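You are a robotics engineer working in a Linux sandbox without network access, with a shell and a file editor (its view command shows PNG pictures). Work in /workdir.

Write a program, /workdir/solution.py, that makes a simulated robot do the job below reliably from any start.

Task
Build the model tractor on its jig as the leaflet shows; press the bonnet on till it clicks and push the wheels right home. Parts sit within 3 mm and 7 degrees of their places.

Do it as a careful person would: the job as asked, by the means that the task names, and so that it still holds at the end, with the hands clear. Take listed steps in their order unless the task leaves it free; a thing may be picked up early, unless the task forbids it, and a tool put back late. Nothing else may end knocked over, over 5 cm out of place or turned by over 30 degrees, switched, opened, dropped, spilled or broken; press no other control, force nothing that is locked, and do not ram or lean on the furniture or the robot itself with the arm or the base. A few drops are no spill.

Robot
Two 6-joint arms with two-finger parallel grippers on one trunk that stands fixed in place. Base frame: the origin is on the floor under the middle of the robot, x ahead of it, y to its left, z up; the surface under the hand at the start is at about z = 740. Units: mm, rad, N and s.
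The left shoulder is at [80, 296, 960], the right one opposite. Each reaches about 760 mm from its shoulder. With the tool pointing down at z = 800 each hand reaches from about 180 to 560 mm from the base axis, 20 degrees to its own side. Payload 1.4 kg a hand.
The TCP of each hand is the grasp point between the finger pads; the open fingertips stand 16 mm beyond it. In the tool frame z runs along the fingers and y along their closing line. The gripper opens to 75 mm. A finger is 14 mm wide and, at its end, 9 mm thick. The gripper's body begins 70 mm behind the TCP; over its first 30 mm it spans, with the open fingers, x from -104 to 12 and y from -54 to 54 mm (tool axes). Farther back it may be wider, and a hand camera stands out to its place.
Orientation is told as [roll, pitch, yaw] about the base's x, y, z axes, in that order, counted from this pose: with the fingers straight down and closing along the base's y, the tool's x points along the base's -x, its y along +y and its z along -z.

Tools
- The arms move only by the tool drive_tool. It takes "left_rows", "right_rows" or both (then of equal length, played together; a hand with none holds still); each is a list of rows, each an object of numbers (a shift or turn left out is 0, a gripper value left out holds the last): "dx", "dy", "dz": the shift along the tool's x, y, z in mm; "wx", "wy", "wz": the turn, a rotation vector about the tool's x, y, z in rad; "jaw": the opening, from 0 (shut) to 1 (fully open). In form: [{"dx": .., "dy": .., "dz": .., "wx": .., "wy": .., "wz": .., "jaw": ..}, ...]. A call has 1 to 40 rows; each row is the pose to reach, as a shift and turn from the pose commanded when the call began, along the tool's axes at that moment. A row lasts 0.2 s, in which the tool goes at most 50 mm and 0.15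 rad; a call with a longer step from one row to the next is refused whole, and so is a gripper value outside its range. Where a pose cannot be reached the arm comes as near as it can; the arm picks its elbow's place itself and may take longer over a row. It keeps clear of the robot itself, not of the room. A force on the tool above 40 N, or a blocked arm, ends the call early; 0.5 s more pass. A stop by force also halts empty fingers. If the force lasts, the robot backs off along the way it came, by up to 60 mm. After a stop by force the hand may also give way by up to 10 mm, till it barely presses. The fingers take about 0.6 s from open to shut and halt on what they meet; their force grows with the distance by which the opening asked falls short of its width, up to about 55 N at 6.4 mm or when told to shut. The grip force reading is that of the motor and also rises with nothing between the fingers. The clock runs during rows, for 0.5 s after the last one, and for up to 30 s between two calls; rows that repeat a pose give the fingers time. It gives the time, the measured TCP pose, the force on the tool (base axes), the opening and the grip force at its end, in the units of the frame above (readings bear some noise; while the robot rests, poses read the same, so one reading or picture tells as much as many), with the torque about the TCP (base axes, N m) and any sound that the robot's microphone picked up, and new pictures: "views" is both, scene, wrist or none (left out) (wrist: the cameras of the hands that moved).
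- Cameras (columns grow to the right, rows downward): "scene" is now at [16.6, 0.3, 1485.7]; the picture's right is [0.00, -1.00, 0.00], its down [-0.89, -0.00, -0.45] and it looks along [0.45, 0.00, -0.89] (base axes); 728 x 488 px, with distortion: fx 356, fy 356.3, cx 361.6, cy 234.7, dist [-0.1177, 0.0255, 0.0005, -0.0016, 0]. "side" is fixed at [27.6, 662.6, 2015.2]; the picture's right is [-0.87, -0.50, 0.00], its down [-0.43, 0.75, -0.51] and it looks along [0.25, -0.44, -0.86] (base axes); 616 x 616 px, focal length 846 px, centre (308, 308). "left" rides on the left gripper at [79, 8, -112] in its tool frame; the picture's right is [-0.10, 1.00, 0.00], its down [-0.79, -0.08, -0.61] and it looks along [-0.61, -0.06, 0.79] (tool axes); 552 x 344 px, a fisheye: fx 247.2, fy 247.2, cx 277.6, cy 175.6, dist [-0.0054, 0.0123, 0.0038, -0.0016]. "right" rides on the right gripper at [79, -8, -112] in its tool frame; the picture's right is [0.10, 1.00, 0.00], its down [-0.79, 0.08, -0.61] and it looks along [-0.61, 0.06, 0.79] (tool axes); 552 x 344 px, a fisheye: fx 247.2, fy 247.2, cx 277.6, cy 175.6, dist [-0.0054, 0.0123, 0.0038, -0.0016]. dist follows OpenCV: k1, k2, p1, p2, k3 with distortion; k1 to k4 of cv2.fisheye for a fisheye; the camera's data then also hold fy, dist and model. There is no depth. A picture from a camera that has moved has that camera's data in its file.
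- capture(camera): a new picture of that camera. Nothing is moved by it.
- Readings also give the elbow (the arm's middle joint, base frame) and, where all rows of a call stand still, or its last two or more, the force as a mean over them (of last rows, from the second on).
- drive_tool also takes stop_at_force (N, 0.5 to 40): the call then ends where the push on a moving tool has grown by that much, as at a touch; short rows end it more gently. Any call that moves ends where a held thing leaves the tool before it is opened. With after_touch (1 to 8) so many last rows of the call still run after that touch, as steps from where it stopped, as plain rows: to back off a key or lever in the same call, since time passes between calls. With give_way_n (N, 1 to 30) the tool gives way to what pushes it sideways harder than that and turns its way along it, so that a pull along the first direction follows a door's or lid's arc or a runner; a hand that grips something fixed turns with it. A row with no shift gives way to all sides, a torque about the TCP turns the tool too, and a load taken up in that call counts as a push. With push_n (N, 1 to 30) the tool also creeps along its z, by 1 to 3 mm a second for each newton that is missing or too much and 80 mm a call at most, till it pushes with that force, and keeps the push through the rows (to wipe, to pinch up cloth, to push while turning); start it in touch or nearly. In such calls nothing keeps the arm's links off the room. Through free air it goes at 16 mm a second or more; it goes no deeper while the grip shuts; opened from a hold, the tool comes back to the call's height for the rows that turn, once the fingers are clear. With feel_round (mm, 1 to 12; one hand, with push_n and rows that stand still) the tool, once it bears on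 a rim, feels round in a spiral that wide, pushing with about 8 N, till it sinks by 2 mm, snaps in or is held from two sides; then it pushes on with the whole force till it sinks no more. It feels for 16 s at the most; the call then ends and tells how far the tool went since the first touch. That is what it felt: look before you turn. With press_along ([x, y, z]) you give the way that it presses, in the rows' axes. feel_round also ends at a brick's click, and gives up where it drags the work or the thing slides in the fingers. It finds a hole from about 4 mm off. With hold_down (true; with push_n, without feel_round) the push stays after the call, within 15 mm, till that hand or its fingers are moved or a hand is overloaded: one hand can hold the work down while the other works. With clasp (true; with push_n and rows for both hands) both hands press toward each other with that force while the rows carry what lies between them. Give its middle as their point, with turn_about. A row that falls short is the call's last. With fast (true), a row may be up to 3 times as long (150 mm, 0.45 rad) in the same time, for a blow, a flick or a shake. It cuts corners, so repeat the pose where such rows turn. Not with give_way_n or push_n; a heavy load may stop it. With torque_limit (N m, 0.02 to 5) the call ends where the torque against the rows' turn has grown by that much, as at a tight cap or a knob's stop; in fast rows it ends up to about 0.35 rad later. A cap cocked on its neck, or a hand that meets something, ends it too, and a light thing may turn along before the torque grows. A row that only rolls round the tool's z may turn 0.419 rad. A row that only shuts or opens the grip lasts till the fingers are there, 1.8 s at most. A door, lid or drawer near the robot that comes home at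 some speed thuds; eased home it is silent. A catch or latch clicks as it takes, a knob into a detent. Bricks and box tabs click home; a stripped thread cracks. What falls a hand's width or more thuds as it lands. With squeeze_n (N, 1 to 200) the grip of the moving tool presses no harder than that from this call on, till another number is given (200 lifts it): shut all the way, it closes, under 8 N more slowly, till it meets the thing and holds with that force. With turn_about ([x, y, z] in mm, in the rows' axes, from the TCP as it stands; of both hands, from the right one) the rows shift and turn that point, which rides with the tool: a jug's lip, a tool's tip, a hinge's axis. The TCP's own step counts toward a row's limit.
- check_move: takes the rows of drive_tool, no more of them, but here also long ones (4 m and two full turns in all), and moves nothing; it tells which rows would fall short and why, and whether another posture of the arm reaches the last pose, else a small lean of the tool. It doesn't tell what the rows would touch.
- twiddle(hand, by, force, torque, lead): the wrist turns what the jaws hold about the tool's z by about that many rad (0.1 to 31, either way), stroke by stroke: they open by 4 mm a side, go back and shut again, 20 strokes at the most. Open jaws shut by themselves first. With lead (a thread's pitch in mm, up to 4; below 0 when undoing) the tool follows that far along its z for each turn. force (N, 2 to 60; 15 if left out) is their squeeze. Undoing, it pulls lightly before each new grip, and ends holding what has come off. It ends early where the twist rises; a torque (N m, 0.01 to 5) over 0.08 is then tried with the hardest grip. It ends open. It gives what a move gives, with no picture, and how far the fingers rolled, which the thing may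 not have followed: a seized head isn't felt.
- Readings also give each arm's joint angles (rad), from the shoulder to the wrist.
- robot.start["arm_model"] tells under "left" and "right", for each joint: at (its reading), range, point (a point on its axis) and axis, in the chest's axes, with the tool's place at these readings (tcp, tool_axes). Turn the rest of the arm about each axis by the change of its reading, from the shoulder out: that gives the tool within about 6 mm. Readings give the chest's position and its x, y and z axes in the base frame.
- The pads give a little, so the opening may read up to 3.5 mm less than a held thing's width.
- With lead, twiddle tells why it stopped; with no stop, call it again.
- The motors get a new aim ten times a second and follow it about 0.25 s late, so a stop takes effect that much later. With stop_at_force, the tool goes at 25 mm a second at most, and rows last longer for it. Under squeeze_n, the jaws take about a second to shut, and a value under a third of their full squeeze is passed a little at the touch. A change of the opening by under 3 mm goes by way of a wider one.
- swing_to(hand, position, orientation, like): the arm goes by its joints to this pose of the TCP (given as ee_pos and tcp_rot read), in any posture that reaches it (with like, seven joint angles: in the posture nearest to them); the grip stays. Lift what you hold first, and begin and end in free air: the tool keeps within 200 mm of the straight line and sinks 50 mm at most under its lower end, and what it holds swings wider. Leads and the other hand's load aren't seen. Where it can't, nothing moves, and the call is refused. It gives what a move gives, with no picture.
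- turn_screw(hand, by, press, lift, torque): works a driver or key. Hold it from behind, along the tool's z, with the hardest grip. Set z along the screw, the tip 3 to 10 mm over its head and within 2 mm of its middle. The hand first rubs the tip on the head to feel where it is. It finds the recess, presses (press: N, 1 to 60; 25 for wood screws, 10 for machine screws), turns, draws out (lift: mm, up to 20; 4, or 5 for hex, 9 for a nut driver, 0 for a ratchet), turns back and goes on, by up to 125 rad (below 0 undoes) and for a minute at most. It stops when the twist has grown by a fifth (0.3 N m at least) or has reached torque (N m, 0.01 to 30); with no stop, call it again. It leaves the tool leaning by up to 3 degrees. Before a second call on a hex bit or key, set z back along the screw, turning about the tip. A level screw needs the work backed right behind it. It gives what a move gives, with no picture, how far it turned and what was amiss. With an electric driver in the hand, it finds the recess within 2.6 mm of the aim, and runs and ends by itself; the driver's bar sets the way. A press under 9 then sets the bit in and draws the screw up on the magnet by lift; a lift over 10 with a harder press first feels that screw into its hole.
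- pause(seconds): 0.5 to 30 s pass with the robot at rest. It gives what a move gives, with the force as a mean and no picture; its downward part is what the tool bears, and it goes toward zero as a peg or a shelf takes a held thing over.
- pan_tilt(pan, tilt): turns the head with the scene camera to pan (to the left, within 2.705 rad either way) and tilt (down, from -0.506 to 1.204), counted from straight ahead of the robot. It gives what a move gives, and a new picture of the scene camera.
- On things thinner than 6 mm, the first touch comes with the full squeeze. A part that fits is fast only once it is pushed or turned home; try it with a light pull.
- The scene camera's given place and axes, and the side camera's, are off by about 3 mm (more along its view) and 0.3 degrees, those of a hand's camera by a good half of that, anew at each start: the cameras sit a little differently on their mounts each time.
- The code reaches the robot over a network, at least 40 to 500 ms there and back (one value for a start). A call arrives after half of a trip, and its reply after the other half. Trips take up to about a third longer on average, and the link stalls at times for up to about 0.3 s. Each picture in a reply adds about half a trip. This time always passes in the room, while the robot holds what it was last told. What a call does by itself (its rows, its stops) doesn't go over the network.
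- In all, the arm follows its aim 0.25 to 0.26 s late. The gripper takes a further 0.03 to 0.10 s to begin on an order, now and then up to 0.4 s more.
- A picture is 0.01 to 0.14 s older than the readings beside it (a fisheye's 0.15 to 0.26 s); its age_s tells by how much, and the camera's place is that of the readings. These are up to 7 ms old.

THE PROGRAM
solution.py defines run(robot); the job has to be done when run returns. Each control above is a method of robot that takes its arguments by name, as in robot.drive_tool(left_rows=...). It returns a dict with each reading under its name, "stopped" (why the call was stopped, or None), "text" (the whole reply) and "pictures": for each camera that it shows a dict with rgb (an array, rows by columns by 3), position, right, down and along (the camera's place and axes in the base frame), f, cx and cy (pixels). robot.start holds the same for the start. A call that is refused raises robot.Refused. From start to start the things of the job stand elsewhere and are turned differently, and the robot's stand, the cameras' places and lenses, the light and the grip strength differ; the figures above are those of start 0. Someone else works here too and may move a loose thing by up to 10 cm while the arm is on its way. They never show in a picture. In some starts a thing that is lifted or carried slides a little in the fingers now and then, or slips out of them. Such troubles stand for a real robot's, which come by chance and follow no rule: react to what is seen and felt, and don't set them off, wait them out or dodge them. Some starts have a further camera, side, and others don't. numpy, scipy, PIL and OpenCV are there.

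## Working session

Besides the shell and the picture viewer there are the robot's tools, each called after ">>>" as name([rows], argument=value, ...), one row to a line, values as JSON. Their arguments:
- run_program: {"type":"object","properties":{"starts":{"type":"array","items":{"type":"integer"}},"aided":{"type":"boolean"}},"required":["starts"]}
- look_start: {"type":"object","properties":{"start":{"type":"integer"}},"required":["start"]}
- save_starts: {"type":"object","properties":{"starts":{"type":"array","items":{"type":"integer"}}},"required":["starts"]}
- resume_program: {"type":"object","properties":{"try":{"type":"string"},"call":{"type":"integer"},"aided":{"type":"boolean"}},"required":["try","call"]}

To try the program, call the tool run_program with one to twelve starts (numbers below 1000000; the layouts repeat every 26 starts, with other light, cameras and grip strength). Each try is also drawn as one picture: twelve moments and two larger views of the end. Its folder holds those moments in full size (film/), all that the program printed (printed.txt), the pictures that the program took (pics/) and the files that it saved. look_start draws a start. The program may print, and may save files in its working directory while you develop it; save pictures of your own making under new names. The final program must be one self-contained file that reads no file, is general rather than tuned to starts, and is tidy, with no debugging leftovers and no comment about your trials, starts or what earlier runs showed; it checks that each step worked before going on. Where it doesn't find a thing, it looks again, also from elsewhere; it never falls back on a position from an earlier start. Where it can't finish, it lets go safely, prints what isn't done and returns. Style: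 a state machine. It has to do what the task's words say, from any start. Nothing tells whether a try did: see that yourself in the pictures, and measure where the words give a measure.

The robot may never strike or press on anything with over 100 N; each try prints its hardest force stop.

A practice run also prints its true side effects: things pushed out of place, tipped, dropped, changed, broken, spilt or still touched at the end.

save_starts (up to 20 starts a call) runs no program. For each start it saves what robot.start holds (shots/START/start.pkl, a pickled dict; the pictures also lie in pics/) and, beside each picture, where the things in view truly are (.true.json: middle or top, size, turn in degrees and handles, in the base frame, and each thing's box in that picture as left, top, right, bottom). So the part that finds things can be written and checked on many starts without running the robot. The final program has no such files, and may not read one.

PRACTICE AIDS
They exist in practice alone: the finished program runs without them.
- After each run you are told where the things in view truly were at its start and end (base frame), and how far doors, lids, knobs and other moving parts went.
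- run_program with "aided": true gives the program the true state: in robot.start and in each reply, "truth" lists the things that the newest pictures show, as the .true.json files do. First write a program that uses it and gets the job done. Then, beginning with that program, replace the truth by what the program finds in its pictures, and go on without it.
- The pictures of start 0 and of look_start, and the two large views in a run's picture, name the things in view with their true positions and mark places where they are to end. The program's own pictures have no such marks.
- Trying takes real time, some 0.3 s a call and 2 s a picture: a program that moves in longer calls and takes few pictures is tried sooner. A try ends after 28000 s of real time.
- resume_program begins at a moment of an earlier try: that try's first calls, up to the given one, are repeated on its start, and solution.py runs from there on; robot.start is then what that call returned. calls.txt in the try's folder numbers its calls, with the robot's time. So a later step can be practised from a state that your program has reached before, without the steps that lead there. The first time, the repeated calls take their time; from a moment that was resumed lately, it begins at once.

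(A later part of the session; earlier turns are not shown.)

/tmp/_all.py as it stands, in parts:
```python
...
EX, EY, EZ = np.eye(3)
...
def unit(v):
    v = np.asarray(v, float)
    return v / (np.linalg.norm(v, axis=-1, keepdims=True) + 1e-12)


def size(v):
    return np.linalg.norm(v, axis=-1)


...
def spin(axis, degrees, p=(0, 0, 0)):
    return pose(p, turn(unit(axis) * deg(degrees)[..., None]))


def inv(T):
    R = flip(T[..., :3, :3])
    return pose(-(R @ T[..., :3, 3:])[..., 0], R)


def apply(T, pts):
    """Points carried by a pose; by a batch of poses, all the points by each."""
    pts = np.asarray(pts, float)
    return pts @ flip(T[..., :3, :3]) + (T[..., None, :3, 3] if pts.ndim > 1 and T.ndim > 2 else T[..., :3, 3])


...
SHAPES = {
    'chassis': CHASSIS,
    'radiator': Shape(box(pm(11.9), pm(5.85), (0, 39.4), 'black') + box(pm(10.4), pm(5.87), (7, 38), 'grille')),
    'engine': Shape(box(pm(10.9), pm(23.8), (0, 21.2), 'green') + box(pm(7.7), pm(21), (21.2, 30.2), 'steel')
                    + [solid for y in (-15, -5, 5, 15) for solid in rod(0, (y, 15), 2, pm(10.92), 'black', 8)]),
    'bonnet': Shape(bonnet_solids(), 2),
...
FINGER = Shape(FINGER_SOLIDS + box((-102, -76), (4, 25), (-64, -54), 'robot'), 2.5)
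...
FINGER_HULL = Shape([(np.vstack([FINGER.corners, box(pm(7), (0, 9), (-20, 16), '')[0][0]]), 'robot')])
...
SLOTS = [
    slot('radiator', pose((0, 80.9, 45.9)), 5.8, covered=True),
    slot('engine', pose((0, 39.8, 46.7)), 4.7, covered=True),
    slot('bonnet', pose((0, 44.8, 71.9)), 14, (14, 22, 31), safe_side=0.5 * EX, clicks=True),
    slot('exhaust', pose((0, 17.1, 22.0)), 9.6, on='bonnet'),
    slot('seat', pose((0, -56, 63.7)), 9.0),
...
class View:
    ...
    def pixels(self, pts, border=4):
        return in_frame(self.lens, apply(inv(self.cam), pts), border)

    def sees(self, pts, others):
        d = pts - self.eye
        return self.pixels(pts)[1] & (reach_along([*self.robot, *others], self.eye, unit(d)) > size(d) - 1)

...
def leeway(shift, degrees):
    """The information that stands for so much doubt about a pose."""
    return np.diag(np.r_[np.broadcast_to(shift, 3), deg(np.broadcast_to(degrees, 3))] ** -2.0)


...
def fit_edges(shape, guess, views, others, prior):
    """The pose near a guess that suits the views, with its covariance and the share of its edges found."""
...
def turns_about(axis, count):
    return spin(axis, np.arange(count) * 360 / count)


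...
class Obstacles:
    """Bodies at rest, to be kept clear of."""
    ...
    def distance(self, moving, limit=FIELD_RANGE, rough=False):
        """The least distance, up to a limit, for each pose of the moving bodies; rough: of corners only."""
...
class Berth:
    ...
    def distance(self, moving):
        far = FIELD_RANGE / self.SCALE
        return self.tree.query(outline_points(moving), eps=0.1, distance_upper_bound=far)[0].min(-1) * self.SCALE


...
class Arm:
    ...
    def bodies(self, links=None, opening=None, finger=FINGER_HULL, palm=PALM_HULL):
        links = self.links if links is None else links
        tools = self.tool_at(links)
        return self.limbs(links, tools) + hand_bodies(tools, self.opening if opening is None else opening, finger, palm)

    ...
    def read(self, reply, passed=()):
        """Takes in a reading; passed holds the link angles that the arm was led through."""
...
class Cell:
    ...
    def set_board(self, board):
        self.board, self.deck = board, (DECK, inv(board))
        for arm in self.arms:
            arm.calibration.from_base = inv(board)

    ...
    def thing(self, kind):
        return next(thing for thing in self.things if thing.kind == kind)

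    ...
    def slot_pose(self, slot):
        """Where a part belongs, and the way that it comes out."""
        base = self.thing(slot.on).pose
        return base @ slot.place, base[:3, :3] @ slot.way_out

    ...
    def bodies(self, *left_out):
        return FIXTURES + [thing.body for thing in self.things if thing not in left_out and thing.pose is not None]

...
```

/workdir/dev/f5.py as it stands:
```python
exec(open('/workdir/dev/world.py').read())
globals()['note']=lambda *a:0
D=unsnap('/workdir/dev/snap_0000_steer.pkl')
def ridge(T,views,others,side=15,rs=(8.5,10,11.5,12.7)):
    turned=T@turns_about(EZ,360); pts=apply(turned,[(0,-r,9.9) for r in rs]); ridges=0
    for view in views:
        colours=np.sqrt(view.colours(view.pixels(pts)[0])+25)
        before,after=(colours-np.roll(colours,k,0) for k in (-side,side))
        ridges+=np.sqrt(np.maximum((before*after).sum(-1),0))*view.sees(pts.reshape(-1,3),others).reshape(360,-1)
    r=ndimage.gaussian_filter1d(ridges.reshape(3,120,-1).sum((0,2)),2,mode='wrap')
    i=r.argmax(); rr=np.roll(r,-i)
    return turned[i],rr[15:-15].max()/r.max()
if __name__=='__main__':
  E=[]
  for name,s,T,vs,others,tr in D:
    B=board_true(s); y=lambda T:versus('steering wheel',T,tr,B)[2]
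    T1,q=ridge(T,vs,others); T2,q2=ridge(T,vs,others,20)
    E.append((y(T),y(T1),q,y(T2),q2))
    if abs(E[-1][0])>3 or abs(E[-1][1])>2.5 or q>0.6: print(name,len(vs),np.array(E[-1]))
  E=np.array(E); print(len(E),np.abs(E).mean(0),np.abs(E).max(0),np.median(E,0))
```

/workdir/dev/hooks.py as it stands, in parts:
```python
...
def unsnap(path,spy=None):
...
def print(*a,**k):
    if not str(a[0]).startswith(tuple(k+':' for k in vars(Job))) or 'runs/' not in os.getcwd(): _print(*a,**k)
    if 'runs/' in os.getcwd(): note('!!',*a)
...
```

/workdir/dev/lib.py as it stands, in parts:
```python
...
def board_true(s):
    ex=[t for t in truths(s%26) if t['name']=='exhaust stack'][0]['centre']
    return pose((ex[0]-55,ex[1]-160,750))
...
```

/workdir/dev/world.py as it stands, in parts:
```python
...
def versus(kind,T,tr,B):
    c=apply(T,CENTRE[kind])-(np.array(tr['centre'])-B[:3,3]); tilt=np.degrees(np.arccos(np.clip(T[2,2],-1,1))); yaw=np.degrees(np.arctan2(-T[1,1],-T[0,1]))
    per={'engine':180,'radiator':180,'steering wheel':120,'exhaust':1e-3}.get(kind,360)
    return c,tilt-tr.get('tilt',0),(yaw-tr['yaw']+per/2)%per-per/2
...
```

View /workdir/v/a.png

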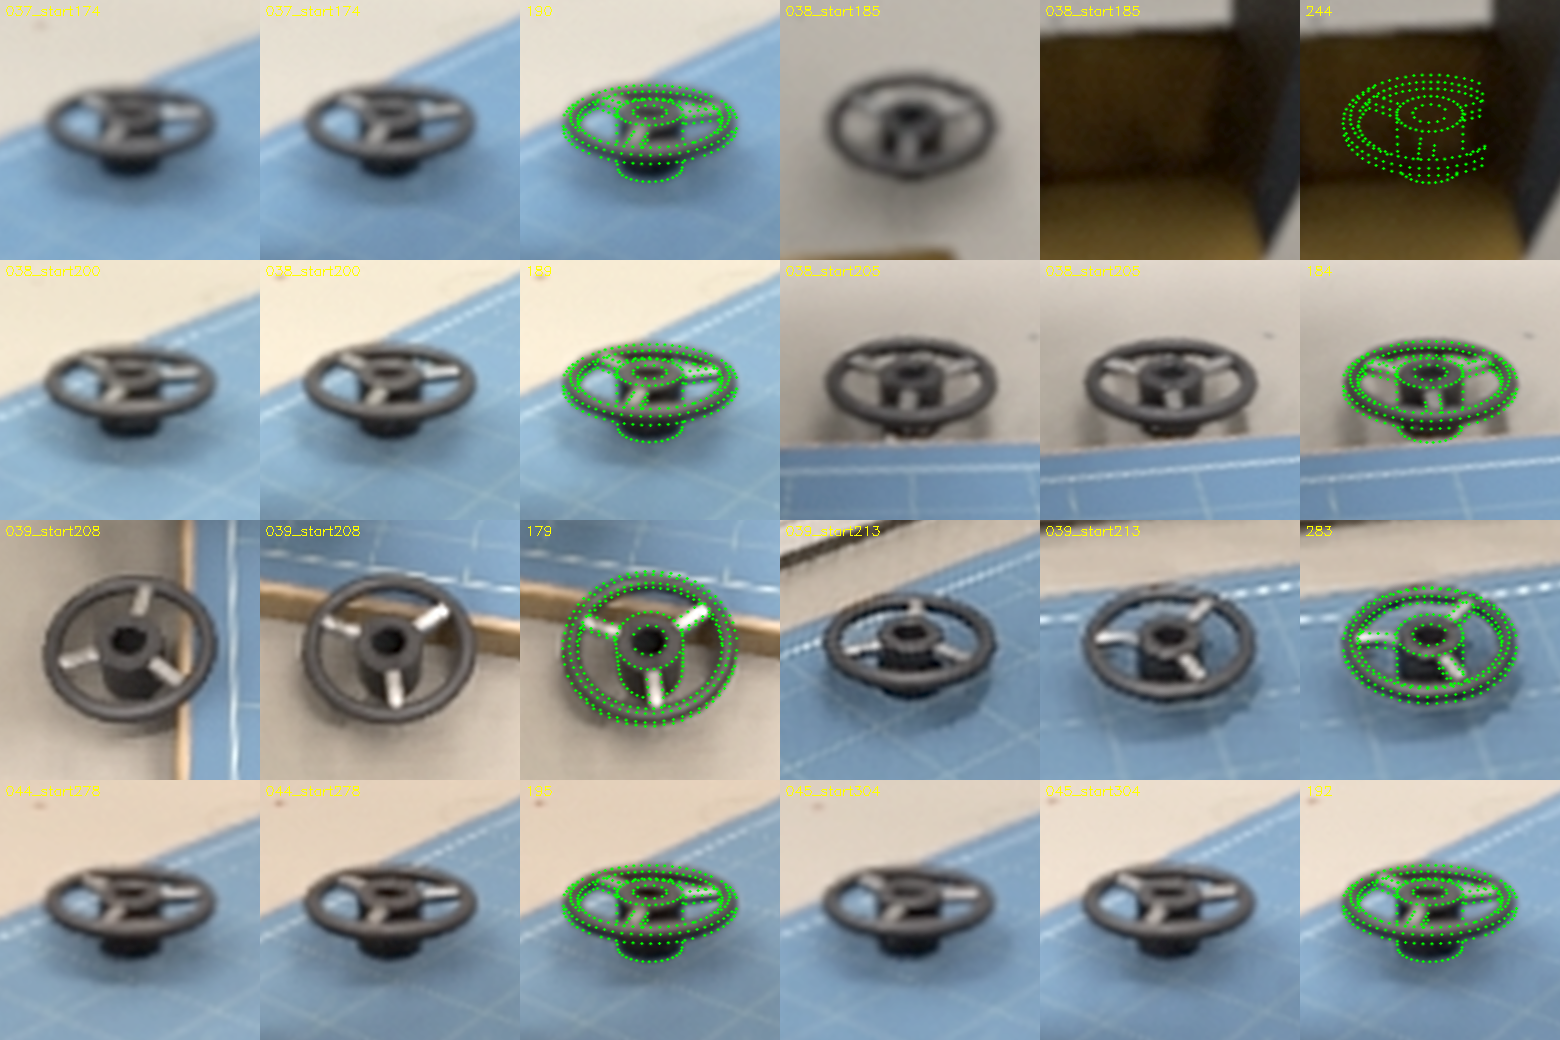

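```bash
cd /workdir && cat > dev/f7.py <<'E'
__name__='x'
exec(open('/workdir/dev/f5.py').read())
sh=SHAPES['steering wheel']
E=[]
for name,s,T,vs,others,tr in D:
    B=board_true(s); y=lambda T:versus('steering wheel',T,tr,B)[2]
    t0=time.time()
    fs=[fit_edges(sh,T@spin(EZ,a),vs,others,leeway(0.3,(0.5,0.5,3))) for a in range(0,120,8)]
    f=max(fs,key=lambda f:f.share); second=max(g.share for g in fs if abs((y(g.pose)-y(f.pose)+60)%120-60)>7)
    T1,q=ridge(T,vs,others); g=fit_edges(sh,T1,vs,others,leeway(0.3,(0.5,0.5,4)))
    E.append((y(T),y(f.pose),100*(f.share-second),y(T1),q,y(g.pose),time.time()-t0))
    if abs(E[-1][0])>4 or abs(E[-1][1])>3 or abs(E[-1][5])>3: print(name,len(vs),np.array(E[-1]),[round(float(unit(T[:3,3]-v.eye)[2]),2) for v in vs],flush=True)
E=np.array(E); print(len(E),np.abs(E).mean(0),np.abs(E).max(0),np.median(E,0))
E
OMP_NUM_THREADS=1 timeout 550 python3 -u dev/f7.py | cut -c1-150
```

```text
037_start174 2 [  0.9 -14.9   0.1  -8.1   0.8  -7.7   0.5] [-0.41, -0.44]
037_start181 2 [  0.  -56.3   0.2   1.    0.4   0.8   0.4] [-0.61, -0.2]
038_start185 2 [-16.1  -0.3   0.1   3.9   1.    3.2   0.5] [-0.59, -0.57]
038_start200 2 [-2.4 -2.6  1.3 -9.4  0.7 -7.7  0.5] [-0.41, -0.45]
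038_start207 2 [-0.  -7.3  0.2  1.   0.5 -0.1  0.4] [-0.6, -0.19]
039_start208 2 [48.3  0.3  3.2 -0.6  0.3  0.   0.5] [-0.84, -0.8]
039_start213 2 [1.4 1.4 1.2 6.4 0.6 5.  0.5] [-0.54, -0.65]
040_start225 2 [-33.9  -0.5   2.    0.3   0.3   0.2   0.5] [-0.83, -0.81]
044_start270 2 [ 1.  -3.3  0.8 -1.   0.3 -0.3  0.5] [-0.76, -0.85]
044_start277 2 [-37.4   0.8   2.7  -0.3   0.3  -0.1   0.5] [-0.8, -0.91]
044_start278 2 [-1.9 -1.7  0.6 -9.9  0.8 -7.8  0.5] [-0.41, -0.43]
045_start280 2 [-1.4  5.8  0.2 -0.4  0.6 -0.3  0.5] [-0.58, -0.56]
045_start283 2 [-1.5 -1.5  1.7 -5.5  0.8 -3.9  0.5] [-0.5, -0.5]
045_start285 2 [-0.4 23.5  0.6 -1.4  0.3 -1.3  0.4] [-0.45, -0.2]
045_start294 2 [ 0.  -3.5  0.7  0.   0.4 -0.3  0.5] [-0.76, -0.7]
045_start304 2 [ 1.6 -5.7  0.5 -7.4  0.8 -6.1  0.5] [-0.41, -0.44]
59 [3.2 2.7 2.  1.6 0.4 1.2 0.5] [48.3 56.3  3.5  9.9  1.   7.8  0.6] [ 0.  -0.1  2.2  0.   0.3  0.   0.5]
```

```bash
cd /workdir && cat > dev/f8.py <<'E'
exec(open('/workdir/dev/world.py').read())
globals()['note']=lambda *a:0
sh=SHAPES['steering wheel']
def ridge(T,views,others,power=2,side=15,rs=(8.5,10,11.5,12.7)):
    turned=T@turns_about(EZ,360); pts=apply(turned,[(0,-r,9.9) for r in rs]); ridges=0
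    for view in views:
        colours=np.sqrt(view.colours(view.pixels(pts)[0])+25)
        before,after=(colours-np.roll(colours,k,0) for k in (-side,side))
        ridges+=np.sqrt(np.maximum((before*after).sum(-1),0))*view.sees(pts.reshape(-1,3),others).reshape(360,-1)*abs(unit(view.eye-T[:3,3])@T[:3,2])**power
    r=ndimage.gaussian_filter1d(ridges.reshape(3,120,-1).sum((0,2)),2,mode='wrap')
    i=r.argmax(); rr=np.roll(r,-i)
    return turned[i],rr[15:-15].max()/(r.max()+1e-9)
def spin_of(c,T):
    M=inv(c.slot_pose(SLOTS[5])[0])@T; return (np.degrees(np.arctan2(M[1,0],M[0,0]))+60)%120-60
for d in sorted(glob.glob('/workdir/runs/03[789]_start*')+glob.glob('/workdir/runs/04[045]_start*')):
    ticks=sorted(glob.glob(d+'/snap_*_tick_off.pkl')); fin=glob.glob(d+'/snap_*_finish.pkl')
    if len(ticks)<12 or not fin: continue
    row=[]
    for f,n in ((ticks[5],2),(fin[0],3)):
        job=unsnap(f)[0]; c=job.cell; c.set_board(c.board); t=c.thing('steering wheel')
        if t.place is None: break
        vs=c.views[-n:]
        for p in (0,3):
            T,q=ridge(t.place,vs,c.bodies(t),p); row+=[spin_of(c,T),q]
        row+=[spin_of(c,fit_edges(sh,T,vs,c.bodies(t),leeway(0.3,(0.5,0.5,4))).pose)]
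    print(os.path.basename(d)[-3:],' '.join('%5.1f'%x if i%5 in(0,2,4) else '(%.1f)'%x for i,x in enumerate(row)),flush=True)
E
OMP_NUM_THREADS=1 timeout 550 python3 -u dev/f8.py | cut -c1-150
```

```text
159  -1.8 (0.6)  -1.8 (0.6)  -1.7  -0.9 (0.2)  -0.9 (0.2)  -0.1
162  -2.2 (0.3)  -2.2 (0.2)  -1.5  20.8 (0.3)  20.8 (0.3)  20.3
164  -2.3 (0.3)  -0.3 (0.2)  -0.7  -0.2 (0.3)  -0.2 (0.3)  -0.2
167   2.1 (0.3)   1.1 (0.2)   1.0   1.8 (0.2)   1.8 (0.3)   1.5
169  18.6 (0.9)   5.6 (0.9)   5.1   3.1 (0.2)   4.1 (0.2)   3.4
171  12.8 (0.7)  12.8 (0.8)  13.7  21.5 (0.2)  21.5 (0.2)  22.2
172  14.6 (0.8)  15.6 (0.9)  14.9  -2.5 (0.2)  -2.5 (0.2)  -2.2
174  15.9 (0.9)  15.9 (0.9)  14.9  -0.4 (0.3)  -0.4 (0.2)  -0.6
175 -15.1 (0.9)  -1.1 (0.8)  -0.7  -2.5 (0.3)  -1.5 (0.3)  -1.2
183 -17.8 (0.7) -17.8 (0.8) -18.1 -17.0 (0.3) -18.0 (0.3) -16.7
185  11.3 (0.7)  12.3 (0.5)  13.8  17.4 (0.4)  19.4 (0.3)  18.2
188   0.2 (0.3)   0.2 (0.3)   0.6  -2.8 (0.4)  -1.8 (0.6)  -1.6
192 -12.5 (0.8) -12.5 (0.7) -13.2  -2.0 (0.3)  -2.0 (0.3)  -1.6
200  -4.5 (0.4)  -4.5 (0.3)  -3.4  -1.7 (0.6)  -0.7 (0.5)  -0.7
202  -0.1 (0.3)  -0.1 (0.3)  -0.2  10.8 (0.3)  11.8 (0.4)  11.8
205   1.9 (0.8)   1.9 (0.7)   0.9   0.1 (0.5)   0.1 (0.5)  -1.5
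206 -14.8 (0.9)  -5.8 (1.0)  -5.6   3.0 (0.3)   3.0 (0.3)   2.6
207  -0.8 (0.5)  -0.8 (0.4)  -1.8  -1.7 (0.3)  -2.7 (0.3)  -2.0
211  -1.0 (0.3)  -1.0 (0.2)  -0.6   3.2 (0.2)   3.2 (0.2)   2.7
208 -48.8 (0.8) -50.8 (0.6) -50.5 -48.2 (0.6) -48.2 (0.6) -48.5
210   0.8 (0.5)   0.8 (0.5)   0.3   0.7 (0.3)  -1.3 (0.2)  -1.1
212  -4.2 (0.9)  -5.2 (0.9)  -4.6  -7.1 (0.5)  -9.1 (0.4)  -8.9
213  35.9 (0.9)  11.9 (1.0)  11.7   0.6 (0.4)   0.6 (0.3)   1.2
216  -2.3 (0.3)  -1.3 (0.3)  -0.9  -5.3 (0.3)  -5.3 (0.3)  -4.6
217  -2.3 (0.7)  -3.3 (0.4)  -3.6  -7.4 (0.5)  -7.4 (0.5)  -6.5
219   2.7 (0.5)   1.7 (0.4)   1.9   1.7 (0.3)   1.7 (0.3)   1.2
220  -2.0 (0.3)  -2.0 (0.4)  -1.7  -0.5 (0.3)  -0.5 (0.3)  -0.8
221  18.5 (0.6)  18.5 (0.6)  18.9  25.4 (0.3)  25.4 (0.2)  25.0
222  -0.8 (0.4)  -0.8 (0.4)  -0.6  -1.2 (0.3)  -1.2 (0.3)  -1.2
227  -3.4 (0.5)  -3.4 (0.4)  -3.8  -2.5 (0.6)  -1.5 (0.5)  -1.2
229  -0.1 (0.4)  -0.1 (0.4)  -0.3   9.7 (0.6)   9.7 (0.6)  10.7
230  -2.3 (0.4)  -1.3 (0.3)  -1.1  -1.1 (0.3)  -1.1 (0.3)  -0.2
231  -0.7 (0.6)  -0.7 (0.6)   0.2  -0.2 (0.3)  -0.2 (0.4)  -0.8
232  -0.1 (0.6)   0.9 (0.4)   0.5   3.0 (0.5)   2.0 (0.5)   2.9
270  -2.3 (0.4)  -1.3 (0.4)   0.1  -4.5 (0.6)  -5.5 (0.6)  -3.3
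271  -2.6 (0.4)  -1.6 (0.3)  -1.5  -2.6 (0.2)  -2.6 (0.2)  -2.2
272  19.2 (0.6)  11.2 (0.4)  10.4  11.0 (0.3)  11.0 (0.2)  10.9
273  -0.8 (0.4)  -0.8 (0.2)  -0.5   3.0 (0.2)   3.0 (0.2)   3.7
274  -2.3 (0.9)  -2.3 (0.9)  -2.8   3.2 (0.4)   3.2 (0.3)   2.2
275   1.4 (0.5)   1.4 (0.6)   0.9   2.7 (0.2)   2.7 (0.2)   2.2
276   0.3 (0.5)   0.3 (0.4)   0.4  -0.5 (0.3)  -1.5 (0.3)  -0.6
277  -3.9 (0.9)  -3.9 (0.9)  -4.3   0.6 (0.4)   0.6 (0.4)   1.0
279  26.8 (0.4)  26.8 (0.4)  27.3  -1.3 (0.3)  -1.3 (0.3)  -0.5
280   1.6 (0.4)   0.6 (0.3)   0.9   0.7 (0.2)   0.7 (0.2)   0.0
281   1.7 (0.5)  -0.3 (0.6)  -0.4   1.2 (0.3)   1.2 (0.3)   1.0
282  -0.2 (0.4)  -0.2 (0.3)  -0.3  -1.2 (0.4)  -1.2 (0.4)  -1.0
283  -4.0 (0.6)  -3.0 (0.6)  -1.6  -0.6 (0.3)  -0.6 (0.3)  -1.0
284   1.7 (0.7)   1.7 (0.4)   0.8  -2.3 (0.4)  -2.3 (0.4)  -2.6
285  17.9 (0.8)  17.9 (0.8)  18.1  -3.4 (0.4)  -3.4 (0.4)  -3.0
290  -5.0 (0.5)  -5.0 (0.4)  -3.2  -1.7 (0.4)  -1.7 (0.3)  -1.5
291  -6.4 (0.4)  -7.4 (0.5)  -7.6 -14.7 (0.4) -13.7 (0.5) -13.3
292  -0.8 (0.3)  -0.8 (0.3)   0.2   5.7 (0.2)   5.7 (0.2)   6.3
293  -0.3 (0.5)  -0.3 (0.5)  -1.1   1.9 (0.7)  -0.1 (0.6)  -0.1
294  -1.0 (0.2)   0.0 (0.2)   0.2  -0.1 (0.3)  -0.1 (0.3)  -0.2
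304   3.9 (0.9)   3.9 (0.9)   2.9  -1.3 (0.2)  -1.3 (0.2)  -0.4
```

```bash
cd /workdir && cat > dev/f9.py <<'E'
src=open('/workdir/dev/f8.py').read().split("for d in sorted")[0]; exec(src)
for s in sys.argv[1:]:
    d=sorted(glob.glob(f'/workdir/runs/0[34]*_start{s}'))[-1]
    ticks=sorted(glob.glob(d+'/snap_*_tick_off.pkl')); n=lambda f:int(os.path.basename(f).split('_')[1])
    seen=set(); print(s,'ticks',[n(f) for f in ticks[5:]]); row=[]
    for f in ticks[5:]+glob.glob(d+'/snap_*_finish.pkl'):
        job=unsnap(f)[0]; c=job.cell; c.set_board(c.board); t=c.thing('steering wheel')
        for v in c.views:
            k=os.path.basename(_files[id(v.rgb)][1])[:-4]
            if k in seen or int(k.split('_')[0])<n(ticks[5])-5: continue
            seen.add(k); dd=t.middle-v.eye
            if size(dd)>270 or unit(dd)[2]>-0.5: continue
            g=fit_edges(sh,t.place,[v],c.bodies(t),leeway(1.5,(2,2,1)))
            if g.length<80 or g.share<0.4: continue
            T,q=ridge(g.pose,[v],c.bodies(t),0)
            room=min(Obstacles([t.body]).distance([(FINGER_HULL,b[1][None])])[0] for b in v.robot if b[0] is FINGER)
            if q<0.65: row.append('%s:%.0f%s'%(k[:-3],spin_of(c,T),'[%.0f]'%room if room<15 else ''))
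    print('  ',' '.join(row),flush=True)
E
OMP_NUM_THREADS=1 timeout 550 python3 -u dev/f9.py 162 202 229 221 292 291 217 279 171 | cut -c1-700
```

```text
162 ticks [385, 440, 530, 595, 645, 702, 748]
   424_l:-2 463_l:-1[14] 467_l:-1[10] 471_l:-1[5] 482_l:-0 722_l:21 726_l:21 730_l:20 734_l:20 738_l:20 742_l:20 746_l:20 752_l:20 780_l:20 784_l:20 788_l:20 793_l:21 799_l:21 802_l:20 805_l:21 808_l:21
202 ticks [426, 489, 556, 596, 636, 686, 746]
   459_l:2[0] 463_l:1[-1] 469_l:-0 498_l:-0 515_ri:-0[15] 520_ri:-0[13] 524_ri:-0[8] 534_ri:1 584_ri:1 589_ri:2[14] 593_ri:1[8] 603_ri:10 715_l:10 719_l:10 723_l:10 727_l:10 731_l:10 737_l:10 770_l:13 774_l:11 787_l:11 791_l:12 801_l:11
229 ticks [346, 407, 499, 549, 677, 725, 780]
   372_l:-0[-0] 377_l:-0[-1] 381_l:-1[-1] 387_l:-0 424_ri:-2 432_ri:-1 433_l:1 436_ri:-2[13] 437_l:-1[13] 441_l:-1[6] 445_l:-0[2] 450_ri:-2 451_l:1 505_ri:2 516_ri:1 523_ri:3 528_ri:3[13] 532_ri:1[10] 536_ri:2[5] 546_ri:13 579_ri:8 583_ri:10 587_ri:11 591_ri:11 597_ri:12 636_ri:13 679_ri:13 758_ri:9 762_ri:10 766_ri:10 770_ri:10 788_ri:11 805_ri:11 809_ri:11 813_ri:11 818_ri:12 822_ri:12 826_ri:12 832_ri:9 841_l:14 844_l:10 847_ri:18
221 ticks [364, 440, 514, 577, 621, 669, 717]
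   428_l:27 446_ri:26[15] 450_ri:26 464_ri:26 468_ri:26[13] 472_ri:26[11] 476_ri:25[7] 486_ri:25 541_ri:27 545_ri:25 549_ri:24[11] 553_ri:25[6] 563_ri:26 705_ri:21 709_ri:22 713_ri:21 717_ri:22 732_ri:25 749_ri:26 753_ri:26 757_ri:26 761_ri:27 766_ri:26 772_ri:25 780_l:24 783_ri:25
292 ticks [478, 549, 614, 687, 749, 803, 855]
   520_l:0 555_l:0 563_ri:-2 567_ri:-1 571_ri:3[13] 576_ri:0[9] 594_ri:-1 659_ri:-1 832_l:4 836_l:3 840_l:4 844_l:4 848_l:4 854_l:4 884_l:4 888_l:3 892_l:4 896_l:4 901_l:4 907_l:4 920_ri:5
291 ticks [348, 430, 536, 578, 622, 668, 720]
   425_l:-8 437_l:-7 562_l:-15 580_l:-14 608_ri:-14 623_ri:-13 697_ri:-14 701_ri:-16 705_ri:-15 709_ri:-17 741_ri:-13 745_ri:-13 749_ri:-13 753_ri:-13 758_ri:-14 762_ri:-12 782_ri:-13
217 ticks [345, 418, 483, 537, 587, 634, 686]
   424_ri:-0 428_ri:-1 441_ri:-0 445_ri:-1[12] 449_ri:-1[6] 453_ri:-7[5] 459_ri:-0 504_ri:-0 508_ri:-1[14] 513_ri:-1[12] 517_ri:-0[8] 527_ri:-5 664_ri:-4 668_ri:-5 672_ri:-6 676_ri:-7 722_l:-3 726_l:-4 730_l:-2 736_l:-4 745_ri:-6
279 ticks [324, 422, 513, 557, 643, 679, 729, 750]
   426_ri:2 435_ri:3 446_ri:-0 450_ri:-0 465_ri:-1 521_l:1 524_ri:-0 531_ri:-2 585_ri:-2 589_ri:-2 594_ri:-2 604_ri:1 659_ri:-3 710_ri:-2 714_ri:-1 718_ri:-1 722_ri:-2 757_ri:-1 761_ri:-1 765_ri:-0 769_ri:-0 774_ri:-2 780_ri:-0 790_l:-0 793_l:-1 796_ri:-0 810_ri:-1 813_ri:-4 816_ri:1
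171 ticks [500, 569, 640, 697, 747, 797, 879]
   592_l:19 596_l:18[5] 600_l:18[7] 604_l:21[3] 608_l:20[2] 614_l:21 825_ri:22 834_ri:22 838_ri:22 860_ri:20 876_ri:20 880_ri:20 884_ri:21 888_ri:21 892_ri:21 897_ri:21 901_ri:22 905_ri:21 909_ri:20 913_ri:21 917_ri:22 921_ri:21 925_ri:21 931_ri:21 935_l:21 941_ri:22
```

```bash
cd /workdir && sed -n 140,420p src/70_plan.py; cat dev/ed.py dev/x.py
```

```text
class Meetings:
    """What it costs to pass a part in the air from each grasp of one arm to each grasp of the other."""

    def __init__(self, cell, giver, thing, some):
        self.cell, self.giver, self.taker, self.some = cell, giver, cell.other(giver), some
        turns = symmetries(thing.kind)
        self.turns = turns[::max(1, len(turns) // 16)]
        self.onward = (self.turns[:, None] @ some.tools).reshape(-1, 4, 4)
        facing = (some.tools[:, :3, 2] @ self.onward[:, :3, 2].T).astype(np.float32)
        self.least = REGRASP_PRICE + shortfall(-facing, 0.0, -0.5).astype(np.float32)
        self.prices, self.exact, self.spots, self.checks = self.least.copy(), np.isinf(self.least), {}, 0

    @cached_property
    def held_out(self):
        """Tool poses (base frame) in which the giver can hold a part out between the arms."""
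        draw, n = self.cell.random.uniform, 4000
        tools = pose(np.stack([draw(300, 460, n), draw(-90, 90, n), draw(930, 1030, n)], 1),
                     Rotation.random(n, random_state=1).as_matrix())
        tools = tools[(self.giver.chain.ik(tools)[1] > 0.25) & (tools[:, 2, 2] < 0.2)][:250]
        return tools[self.prices_for(self.giver, tools) < 1]

    def prices_for(self, arm, tools):
        margin = np.minimum(*(arm.chain.ik(T)[1] for T in (tools, backed(tools, 50))))
        prices = shortfall(margin, 0.3, 0.1) + 0.5 * np.maximum(tools[..., 2, 2] + 0.5, 0)
        good = np.isfinite(prices)
        if good.any():
            tools = inv(self.cell.board) @ tools[good]
            pts = corners([(PALM_HULL, tools), (PALM_HULL, backed(tools, 50))])
            room = np.minimum(furniture_distance(pts), trunk_distance(apply(self.cell.board, pts)) - 20)
            prices[good] += shortfall(room.min(-1), 40, 20) + shortfall(pts[..., 2].min(-1), 150, 125)
            prices[good] += arm.dislike(tools)
        return prices

    def check(self, gives, takes):
        """Makes the prices of these pairs of grasps exact. Ever less is hoped of the rest, so that a search ends."""
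        widths = self.some.widths
        depths = np.minimum((inv(self.cell.board) @ self.held_out)[:, 0, 3] - TABLE_FRONT, 150)
        near_edge = (depths.max() - depths) / 120
        for give in np.unique(gives):
            some = takes[gives == give]
            tools, openings = inv(self.some.tools[give]) @ self.onward[some], open_for(widths[some % len(widths)])
            extra = np.zeros(len(some))
            for opening, ours, theirs in ((widths[give], 0, 0), (widths[give], 0, 15), (open_for(widths[give]), 0, 0),
                                          (open_for(widths[give]), 15, 0)):
                good, hand = np.isfinite(extra), Obstacles(hand_bodies(backed(pose(), ours), opening))
                near = hand.distance(hand_bodies(backed(tools[good], theirs), openings[good]), 10.0)
                extra[good] += shortfall(near, 10.0, 4.0) / 3
            for i in np.nonzero(np.isfinite(extra))[0]:
                prices = self.prices_for(self.taker, self.held_out @ tools[i]) + near_edge
                extra[i] += prices.min()
                self.spots[give, some[i]] = inv(self.cell.board) @ self.held_out[prices.argmin()]
            self.prices[give, some] = self.least[give, some] + extra
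            self.exact[give, some] = True
        self.checks += 1
        self.prices[~self.exact] += self.checks / 5000


def resting_sites(cell, thing, least_steadiness):
    """Poses in which a part can be set down at free spots of the mat, and a price for each."""
    shape, spots = thing.shape, np.mgrid[-85:110:15, -265:270:15, 15:16].reshape(3, -1).T.astype(float)
    room = np.min([other.outside(apply(inv(T), spots)) for other, T in cell.bodies(thing)], 0)
    room = np.minimum(room - shape.radius, 60) * (beyond_mat(spots) < -shape.radius - 3)
    spots = [spots[np.argmax(room - size(spots[:, :2] - wish) / 6)] for wish in ((-40, 210), (-80, 0), (20, -150))]
    sites, prices = zip(*[(pose(spot) @ T @ pose(R=R) @ pose(-shape.middle), 10 / steadiness) for spot in spots
                          for steadiness, R in rests(thing.kind) if steadiness > least_steadiness
                          for T in turns_about(EZ, 8)])
    return set_down(shape, np.array(sites)), np.array(prices)


def grasp_held(thing):
    return SimpleNamespace(tools=inv(thing.grip)[None], widths=np.array([thing.width]), prices=np.array([np.inf]))


def easiest_take(cell, thing, way_out):
    """The step that gets a part into a free hand most easily, or None."""
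    some, options = grasps(thing.kind), []
    for arm in cell.free_arms():
        choices = Choices(cell, arm, thing, thing.place[None], some, way_out, SPARE_TO_TAKE, 3, LEANS[:1])
        choices.check(0)
        prices = choices.least[0] + some.prices
        options.append((prices.min(), choices.step('take', 0, prices.argmin())))
    price, step = min(options, key=lambda option: option[0])
    return step if np.isfinite(price) else None


def easiest_rest(cell, thing):
    """The step that sets a held part down most easily, or None."""
    sites, prices = resting_sites(cell, thing, 3)
    choices = Choices(cell, thing.hand, thing, sites, grasp_held(thing), EZ * LIFT, SPARE_TO_TAKE, 3, LEANS[:1])
    for site in range(len(sites)):
        choices.check(site)
    prices = prices + choices.least[:, 0]
    return choices.step('put_down', prices.argmin(), 0) if np.isfinite(prices.min()) else None


def pushed(shape, T, point, way, length):
    """The poses that a lying part passes as a fingertip pushes a point of it along a level way."""
    poses = [T]
    for _ in range(int(length / 5)):
        lever = (point - apply(poses[-1], shape.middle)) * (1, 1, 0)
        angle = np.degrees(np.cross(lever, 5 * way)[2] / (lever @ lever + (0.6 * shape.radius) ** 2))
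        poses.append(pose(point + 5 * way) @ spin(EZ, angle) @ pose(-point) @ poses[-1])
        point = point + 5 * way
    return np.array(poses)


def free_pushes(cell, thing):
    """Pushes, at random, that leave a part clear of all else and on the same level."""
    shape, obstacles, pushes = thing.shape, Obstacles(cell.bodies(thing)), []
    skin = apply(thing.place, shape.skin)
    skin = skin[skin[:, 2] < skin[:, 2].min() + 14]
    for angle, share, length in cell.random.uniform((0, 0.1, 15), (2 * np.pi, 0.9, 65), (120, 3)):
        way, across = swung(EZ, angle, EX), skin @ swung(EZ, angle, EY)
        point = skin[np.argmin(skin @ way + 3 * np.abs(across - across.min() - share * np.ptp(across)))]
        poses = pushed(shape, thing.place, point, way, length)
        room, pts = obstacles.distance([(shape, poses)]), apply(poses[-1], shape.corners)
        if (room.min() > min(room[0] - 0.5, 4) and np.ptp(set_down(shape, poses)[:, 2, 3]) < 2
                and apart(poses[0], poses[-1])[1] < 50
                and furniture_distance(pts).min() > 0 and pts[:, 0].min() > TABLE_FRONT + 30):
            pushes.append(SimpleNamespace(start=point - 16 * way, shift=way * (length + 8), place=poses[-1]))
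    return pushes[:40]


def easiest_nudge(cell, thing):
    """The push with shut fingers that brings a part to where it is most easily taken, else nearer; or None."""
    pushes, some = free_pushes(cell, thing), grasps(thing.kind)
    sites = np.array([thing.place] + [push.place for push in pushes])
    prices = 30 + apply(sites, thing.shape.middle)[:, 0] / 10
    for arm in cell.arms:
        choices = Choices(cell, arm, thing, sites, some, EZ * LIFT, SPARE_TO_TAKE, 3, LEANS[:1])
        for site in range(len(sites)):
            choices.check(site)
        prices = np.minimum(prices, (choices.least + some.prices).min(1))
    options = []
    for price, push in sorted(zip(prices[1:], pushes), key=lambda pair: pair[0]):
        ground = TABLE_Z * (beyond_mat(push.start) > 8)
        for arm in cell.arms:
            tools = pose(push.start) @ cell.tool_turns(arm, push.start, 500) @ pose(-14 * EZ)
            tools = shifted(tools, np.outer(ground + 3 - corners(hand_bodies(tools, 0)[:2])[..., 2].min(-1), EZ))
            tools = tools[arm.chain.ik(cell.board @ tools)[1] > 0.03][:120]
            extra = np.zeros(len(tools))
            for shift, left_out in ((0, None), (DESCENT * EZ / 2, None), (DESCENT * EZ, None),
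                                    (push.shift / 2, thing), (push.shift, thing)):
                good = np.isfinite(extra)
                if good.any():
                    links, margin = arm.links_for(shifted(tools[good], shift), 1)
                    room = cell.clearance(arm, links, cell.obstacles(arm, left_out=left_out), False, 0)
                    room = np.minimum(room, arm.trunk_room(links, 0))
                    extra[good] += (shortfall(margin, 0.2, 0.04) + shortfall(room, 4, 1)) / 3
            if np.isfinite(extra).any():
                step = SimpleNamespace(kind='nudge', arm=arm, tool=tools[extra.argmin()], **vars(push))
                options.append((price + extra.min(), step))
        if len(options) > 3:
            break
    note('  nudges', len(pushes), np.sort(prices[1:])[:6], [round(float(option[0]), 1) for option in options])
    return min(options, key=lambda option: option[0])[1] if options else None


class Plan:
    """The cheapest way for a part into a slot, by at most three changes of grasp; step is what to do first."""

    def __init__(self, cell, thing, slot):
        self.cell, self.thing, self.some = cell, thing, grasps(thing.kind)
        if thing.hand:
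            self.some = SimpleNamespace(**{key: np.concatenate([held, getattr(self.some, key)])
                                           for key, held in vars(grasp_held(thing)).items()})
        place, way_out = cell.slot_pose(slot)
        self.fits = self.choices(place[None], way_out * (slot.depth + min(HOVERS)), SPARE_TO_LEAVE, 8)
        self.entry = np.full((2, len(self.some.tools)), np.inf)
        if thing.hand:
            self.entry[cell.arms.index(thing.hand), 0] = 0
        else:
            self.picks = self.choices(thing.place[None], leans=LEANS[:1] if thing.kind in HOLDERS else LEANS)
            for a, choices in enumerate(self.picks):
                choices.check(0)
                self.entry[a] = choices.least[0] + self.some.prices
        for choices in self.fits:
            choices.check(0)
        self.price, self.step = self.solve(0)
        for changes, worth_it in ((2, REGRASP_PRICE + 0.5), (3, 4 * REGRASP_PRICE)):
            if self.price > worth_it and np.isfinite(self.entry).any():
                self.price, self.step = next(filter(None, map(self.solve, [changes] * 700)), (self.price, self.step))

    def choices(self, sites, way_out=EZ * LIFT, spare=SPARE_TO_TAKE, overshoot=8.0, leans=LEANS[:1]):
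        return [Choices(self.cell, arm, self.thing, sites, self.some, way_out, spare, overshoot, leans)
                for arm in self.cell.arms]

    @cached_property
    def meetings(self):
        return [Meetings(self.cell, arm, self.thing, self.some) for arm in self.cell.arms]

    @cached_property
    def stations(self):
        """The choices at free spots of the mat, with the part set down in each way; and each such site's price."""
        if self.thing.kind in HOLDERS:
            return self.choices(pose(1000 * EZ)[None]), np.array([np.inf])
        sites, prices = resting_sites(self.cell, self.thing, 9)
        return self.choices(sites), prices + REGRASP_PRICE

    def solve(self, changes):
        """The price and the first step; None if a lower bound on the way had to be made exact."""
        arms, some = self.cell.arms, self.some
        values, options = [np.array([choices.least[0] for choices in self.fits])], []
        for _ in range(changes):
            (stations, site_prices), onward = self.stations, values[-1] + some.prices
            from_site = site_prices + np.min([(stations[a].least + onward[a]).min(1) for a in (0, 1)], 0)
            by_site = [choices.least + from_site[:, None] for choices in stations]
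            by_hand = [meetings.prices + np.tile(onward[1 - a], len(meetings.turns)).astype(np.float32)
                       for a, meetings in enumerate(self.meetings)]
            options.append((by_site, by_hand))
            values.append(np.min([values[0], np.min(by_site, 1), [prices.min(1) for prices in by_hand]], 0))
        entry, price, steps = self.entry, (self.entry + values[-1]).min(), []
        while np.isfinite(price):
            a, g = np.unravel_index((entry + values[-1]).argmin(), entry.shape)
            if not steps and not self.thing.hand:
                steps.append(self.picks[a].step('take', 0, g))
            if values[0][a, g] <= values.pop()[a, g] if len(values) > 1 else True:
                steps.append(self.fits[a].step('insert', 0, g))
                note('  plan %.1f' % price, *[f'{step.kind}/{step.arm.side}' for step in steps])
                return price, steps[0]
            by_site, by_hand = options.pop()
            if by_site[a][:, g].min() <= by_hand[a][g].min():
                stations, site = self.stations[0], by_site[a][:, g].argmin()
                if any([choices.check(site) for choices in stations]):
                    return None
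                steps.append(stations[a].step('put_down', site, g))
                entry = np.array([choices.least[site] + some.prices for choices in stations])
            else:
                meetings, taken = self.meetings[a], by_hand[a][g].argmin()
                if not meetings.exact[g, taken]:
                    totals = np.where(meetings.exact, np.inf, by_hand[a] + entry[a][:, None].astype(np.float32))
                    rows = np.argsort(totals.min(1))[:4]
                    best = np.argsort(totals[rows], 1)[:, :50]
                    finite = np.isfinite(np.take_along_axis(totals[rows], best, 1))
                    meetings.check(rows[np.nonzero(finite)[0]], best[finite])
                    return None
                width = some.widths[taken % len(some.widths)]
                steps.append(SimpleNamespace(kind='hand_over', arm=arms[a], tool=meetings.spots[g, taken], lean=pose(),
                                             grasp=meetings.onward[taken], width=width, opening=open_for(width)))
                entry = np.full(entry.shape, np.inf)
                entry[1 - a, taken % len(some.widths)] = 0
        return np.inf, None
def sub(p,*pairs):
    import glob
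    p=glob.glob('/workdir/src/'+p+'*')[0] if '/' not in p else p
    s=open(p).read()
    for a,b in pairs:
        assert s.count(a)==1,(p,a,s.count(a)); s=s.replace(a,b)
    open(p,'w').write(s)
def run(robot):
    spy=Spy(robot); job=Job(spy)
    drive_job(job,'set_up',spy)
    import resource; print('rss',resource.getrusage(resource.RUSAGE_SELF).ru_maxrss//1024,'cpu %.0f'%time.process_time())
```

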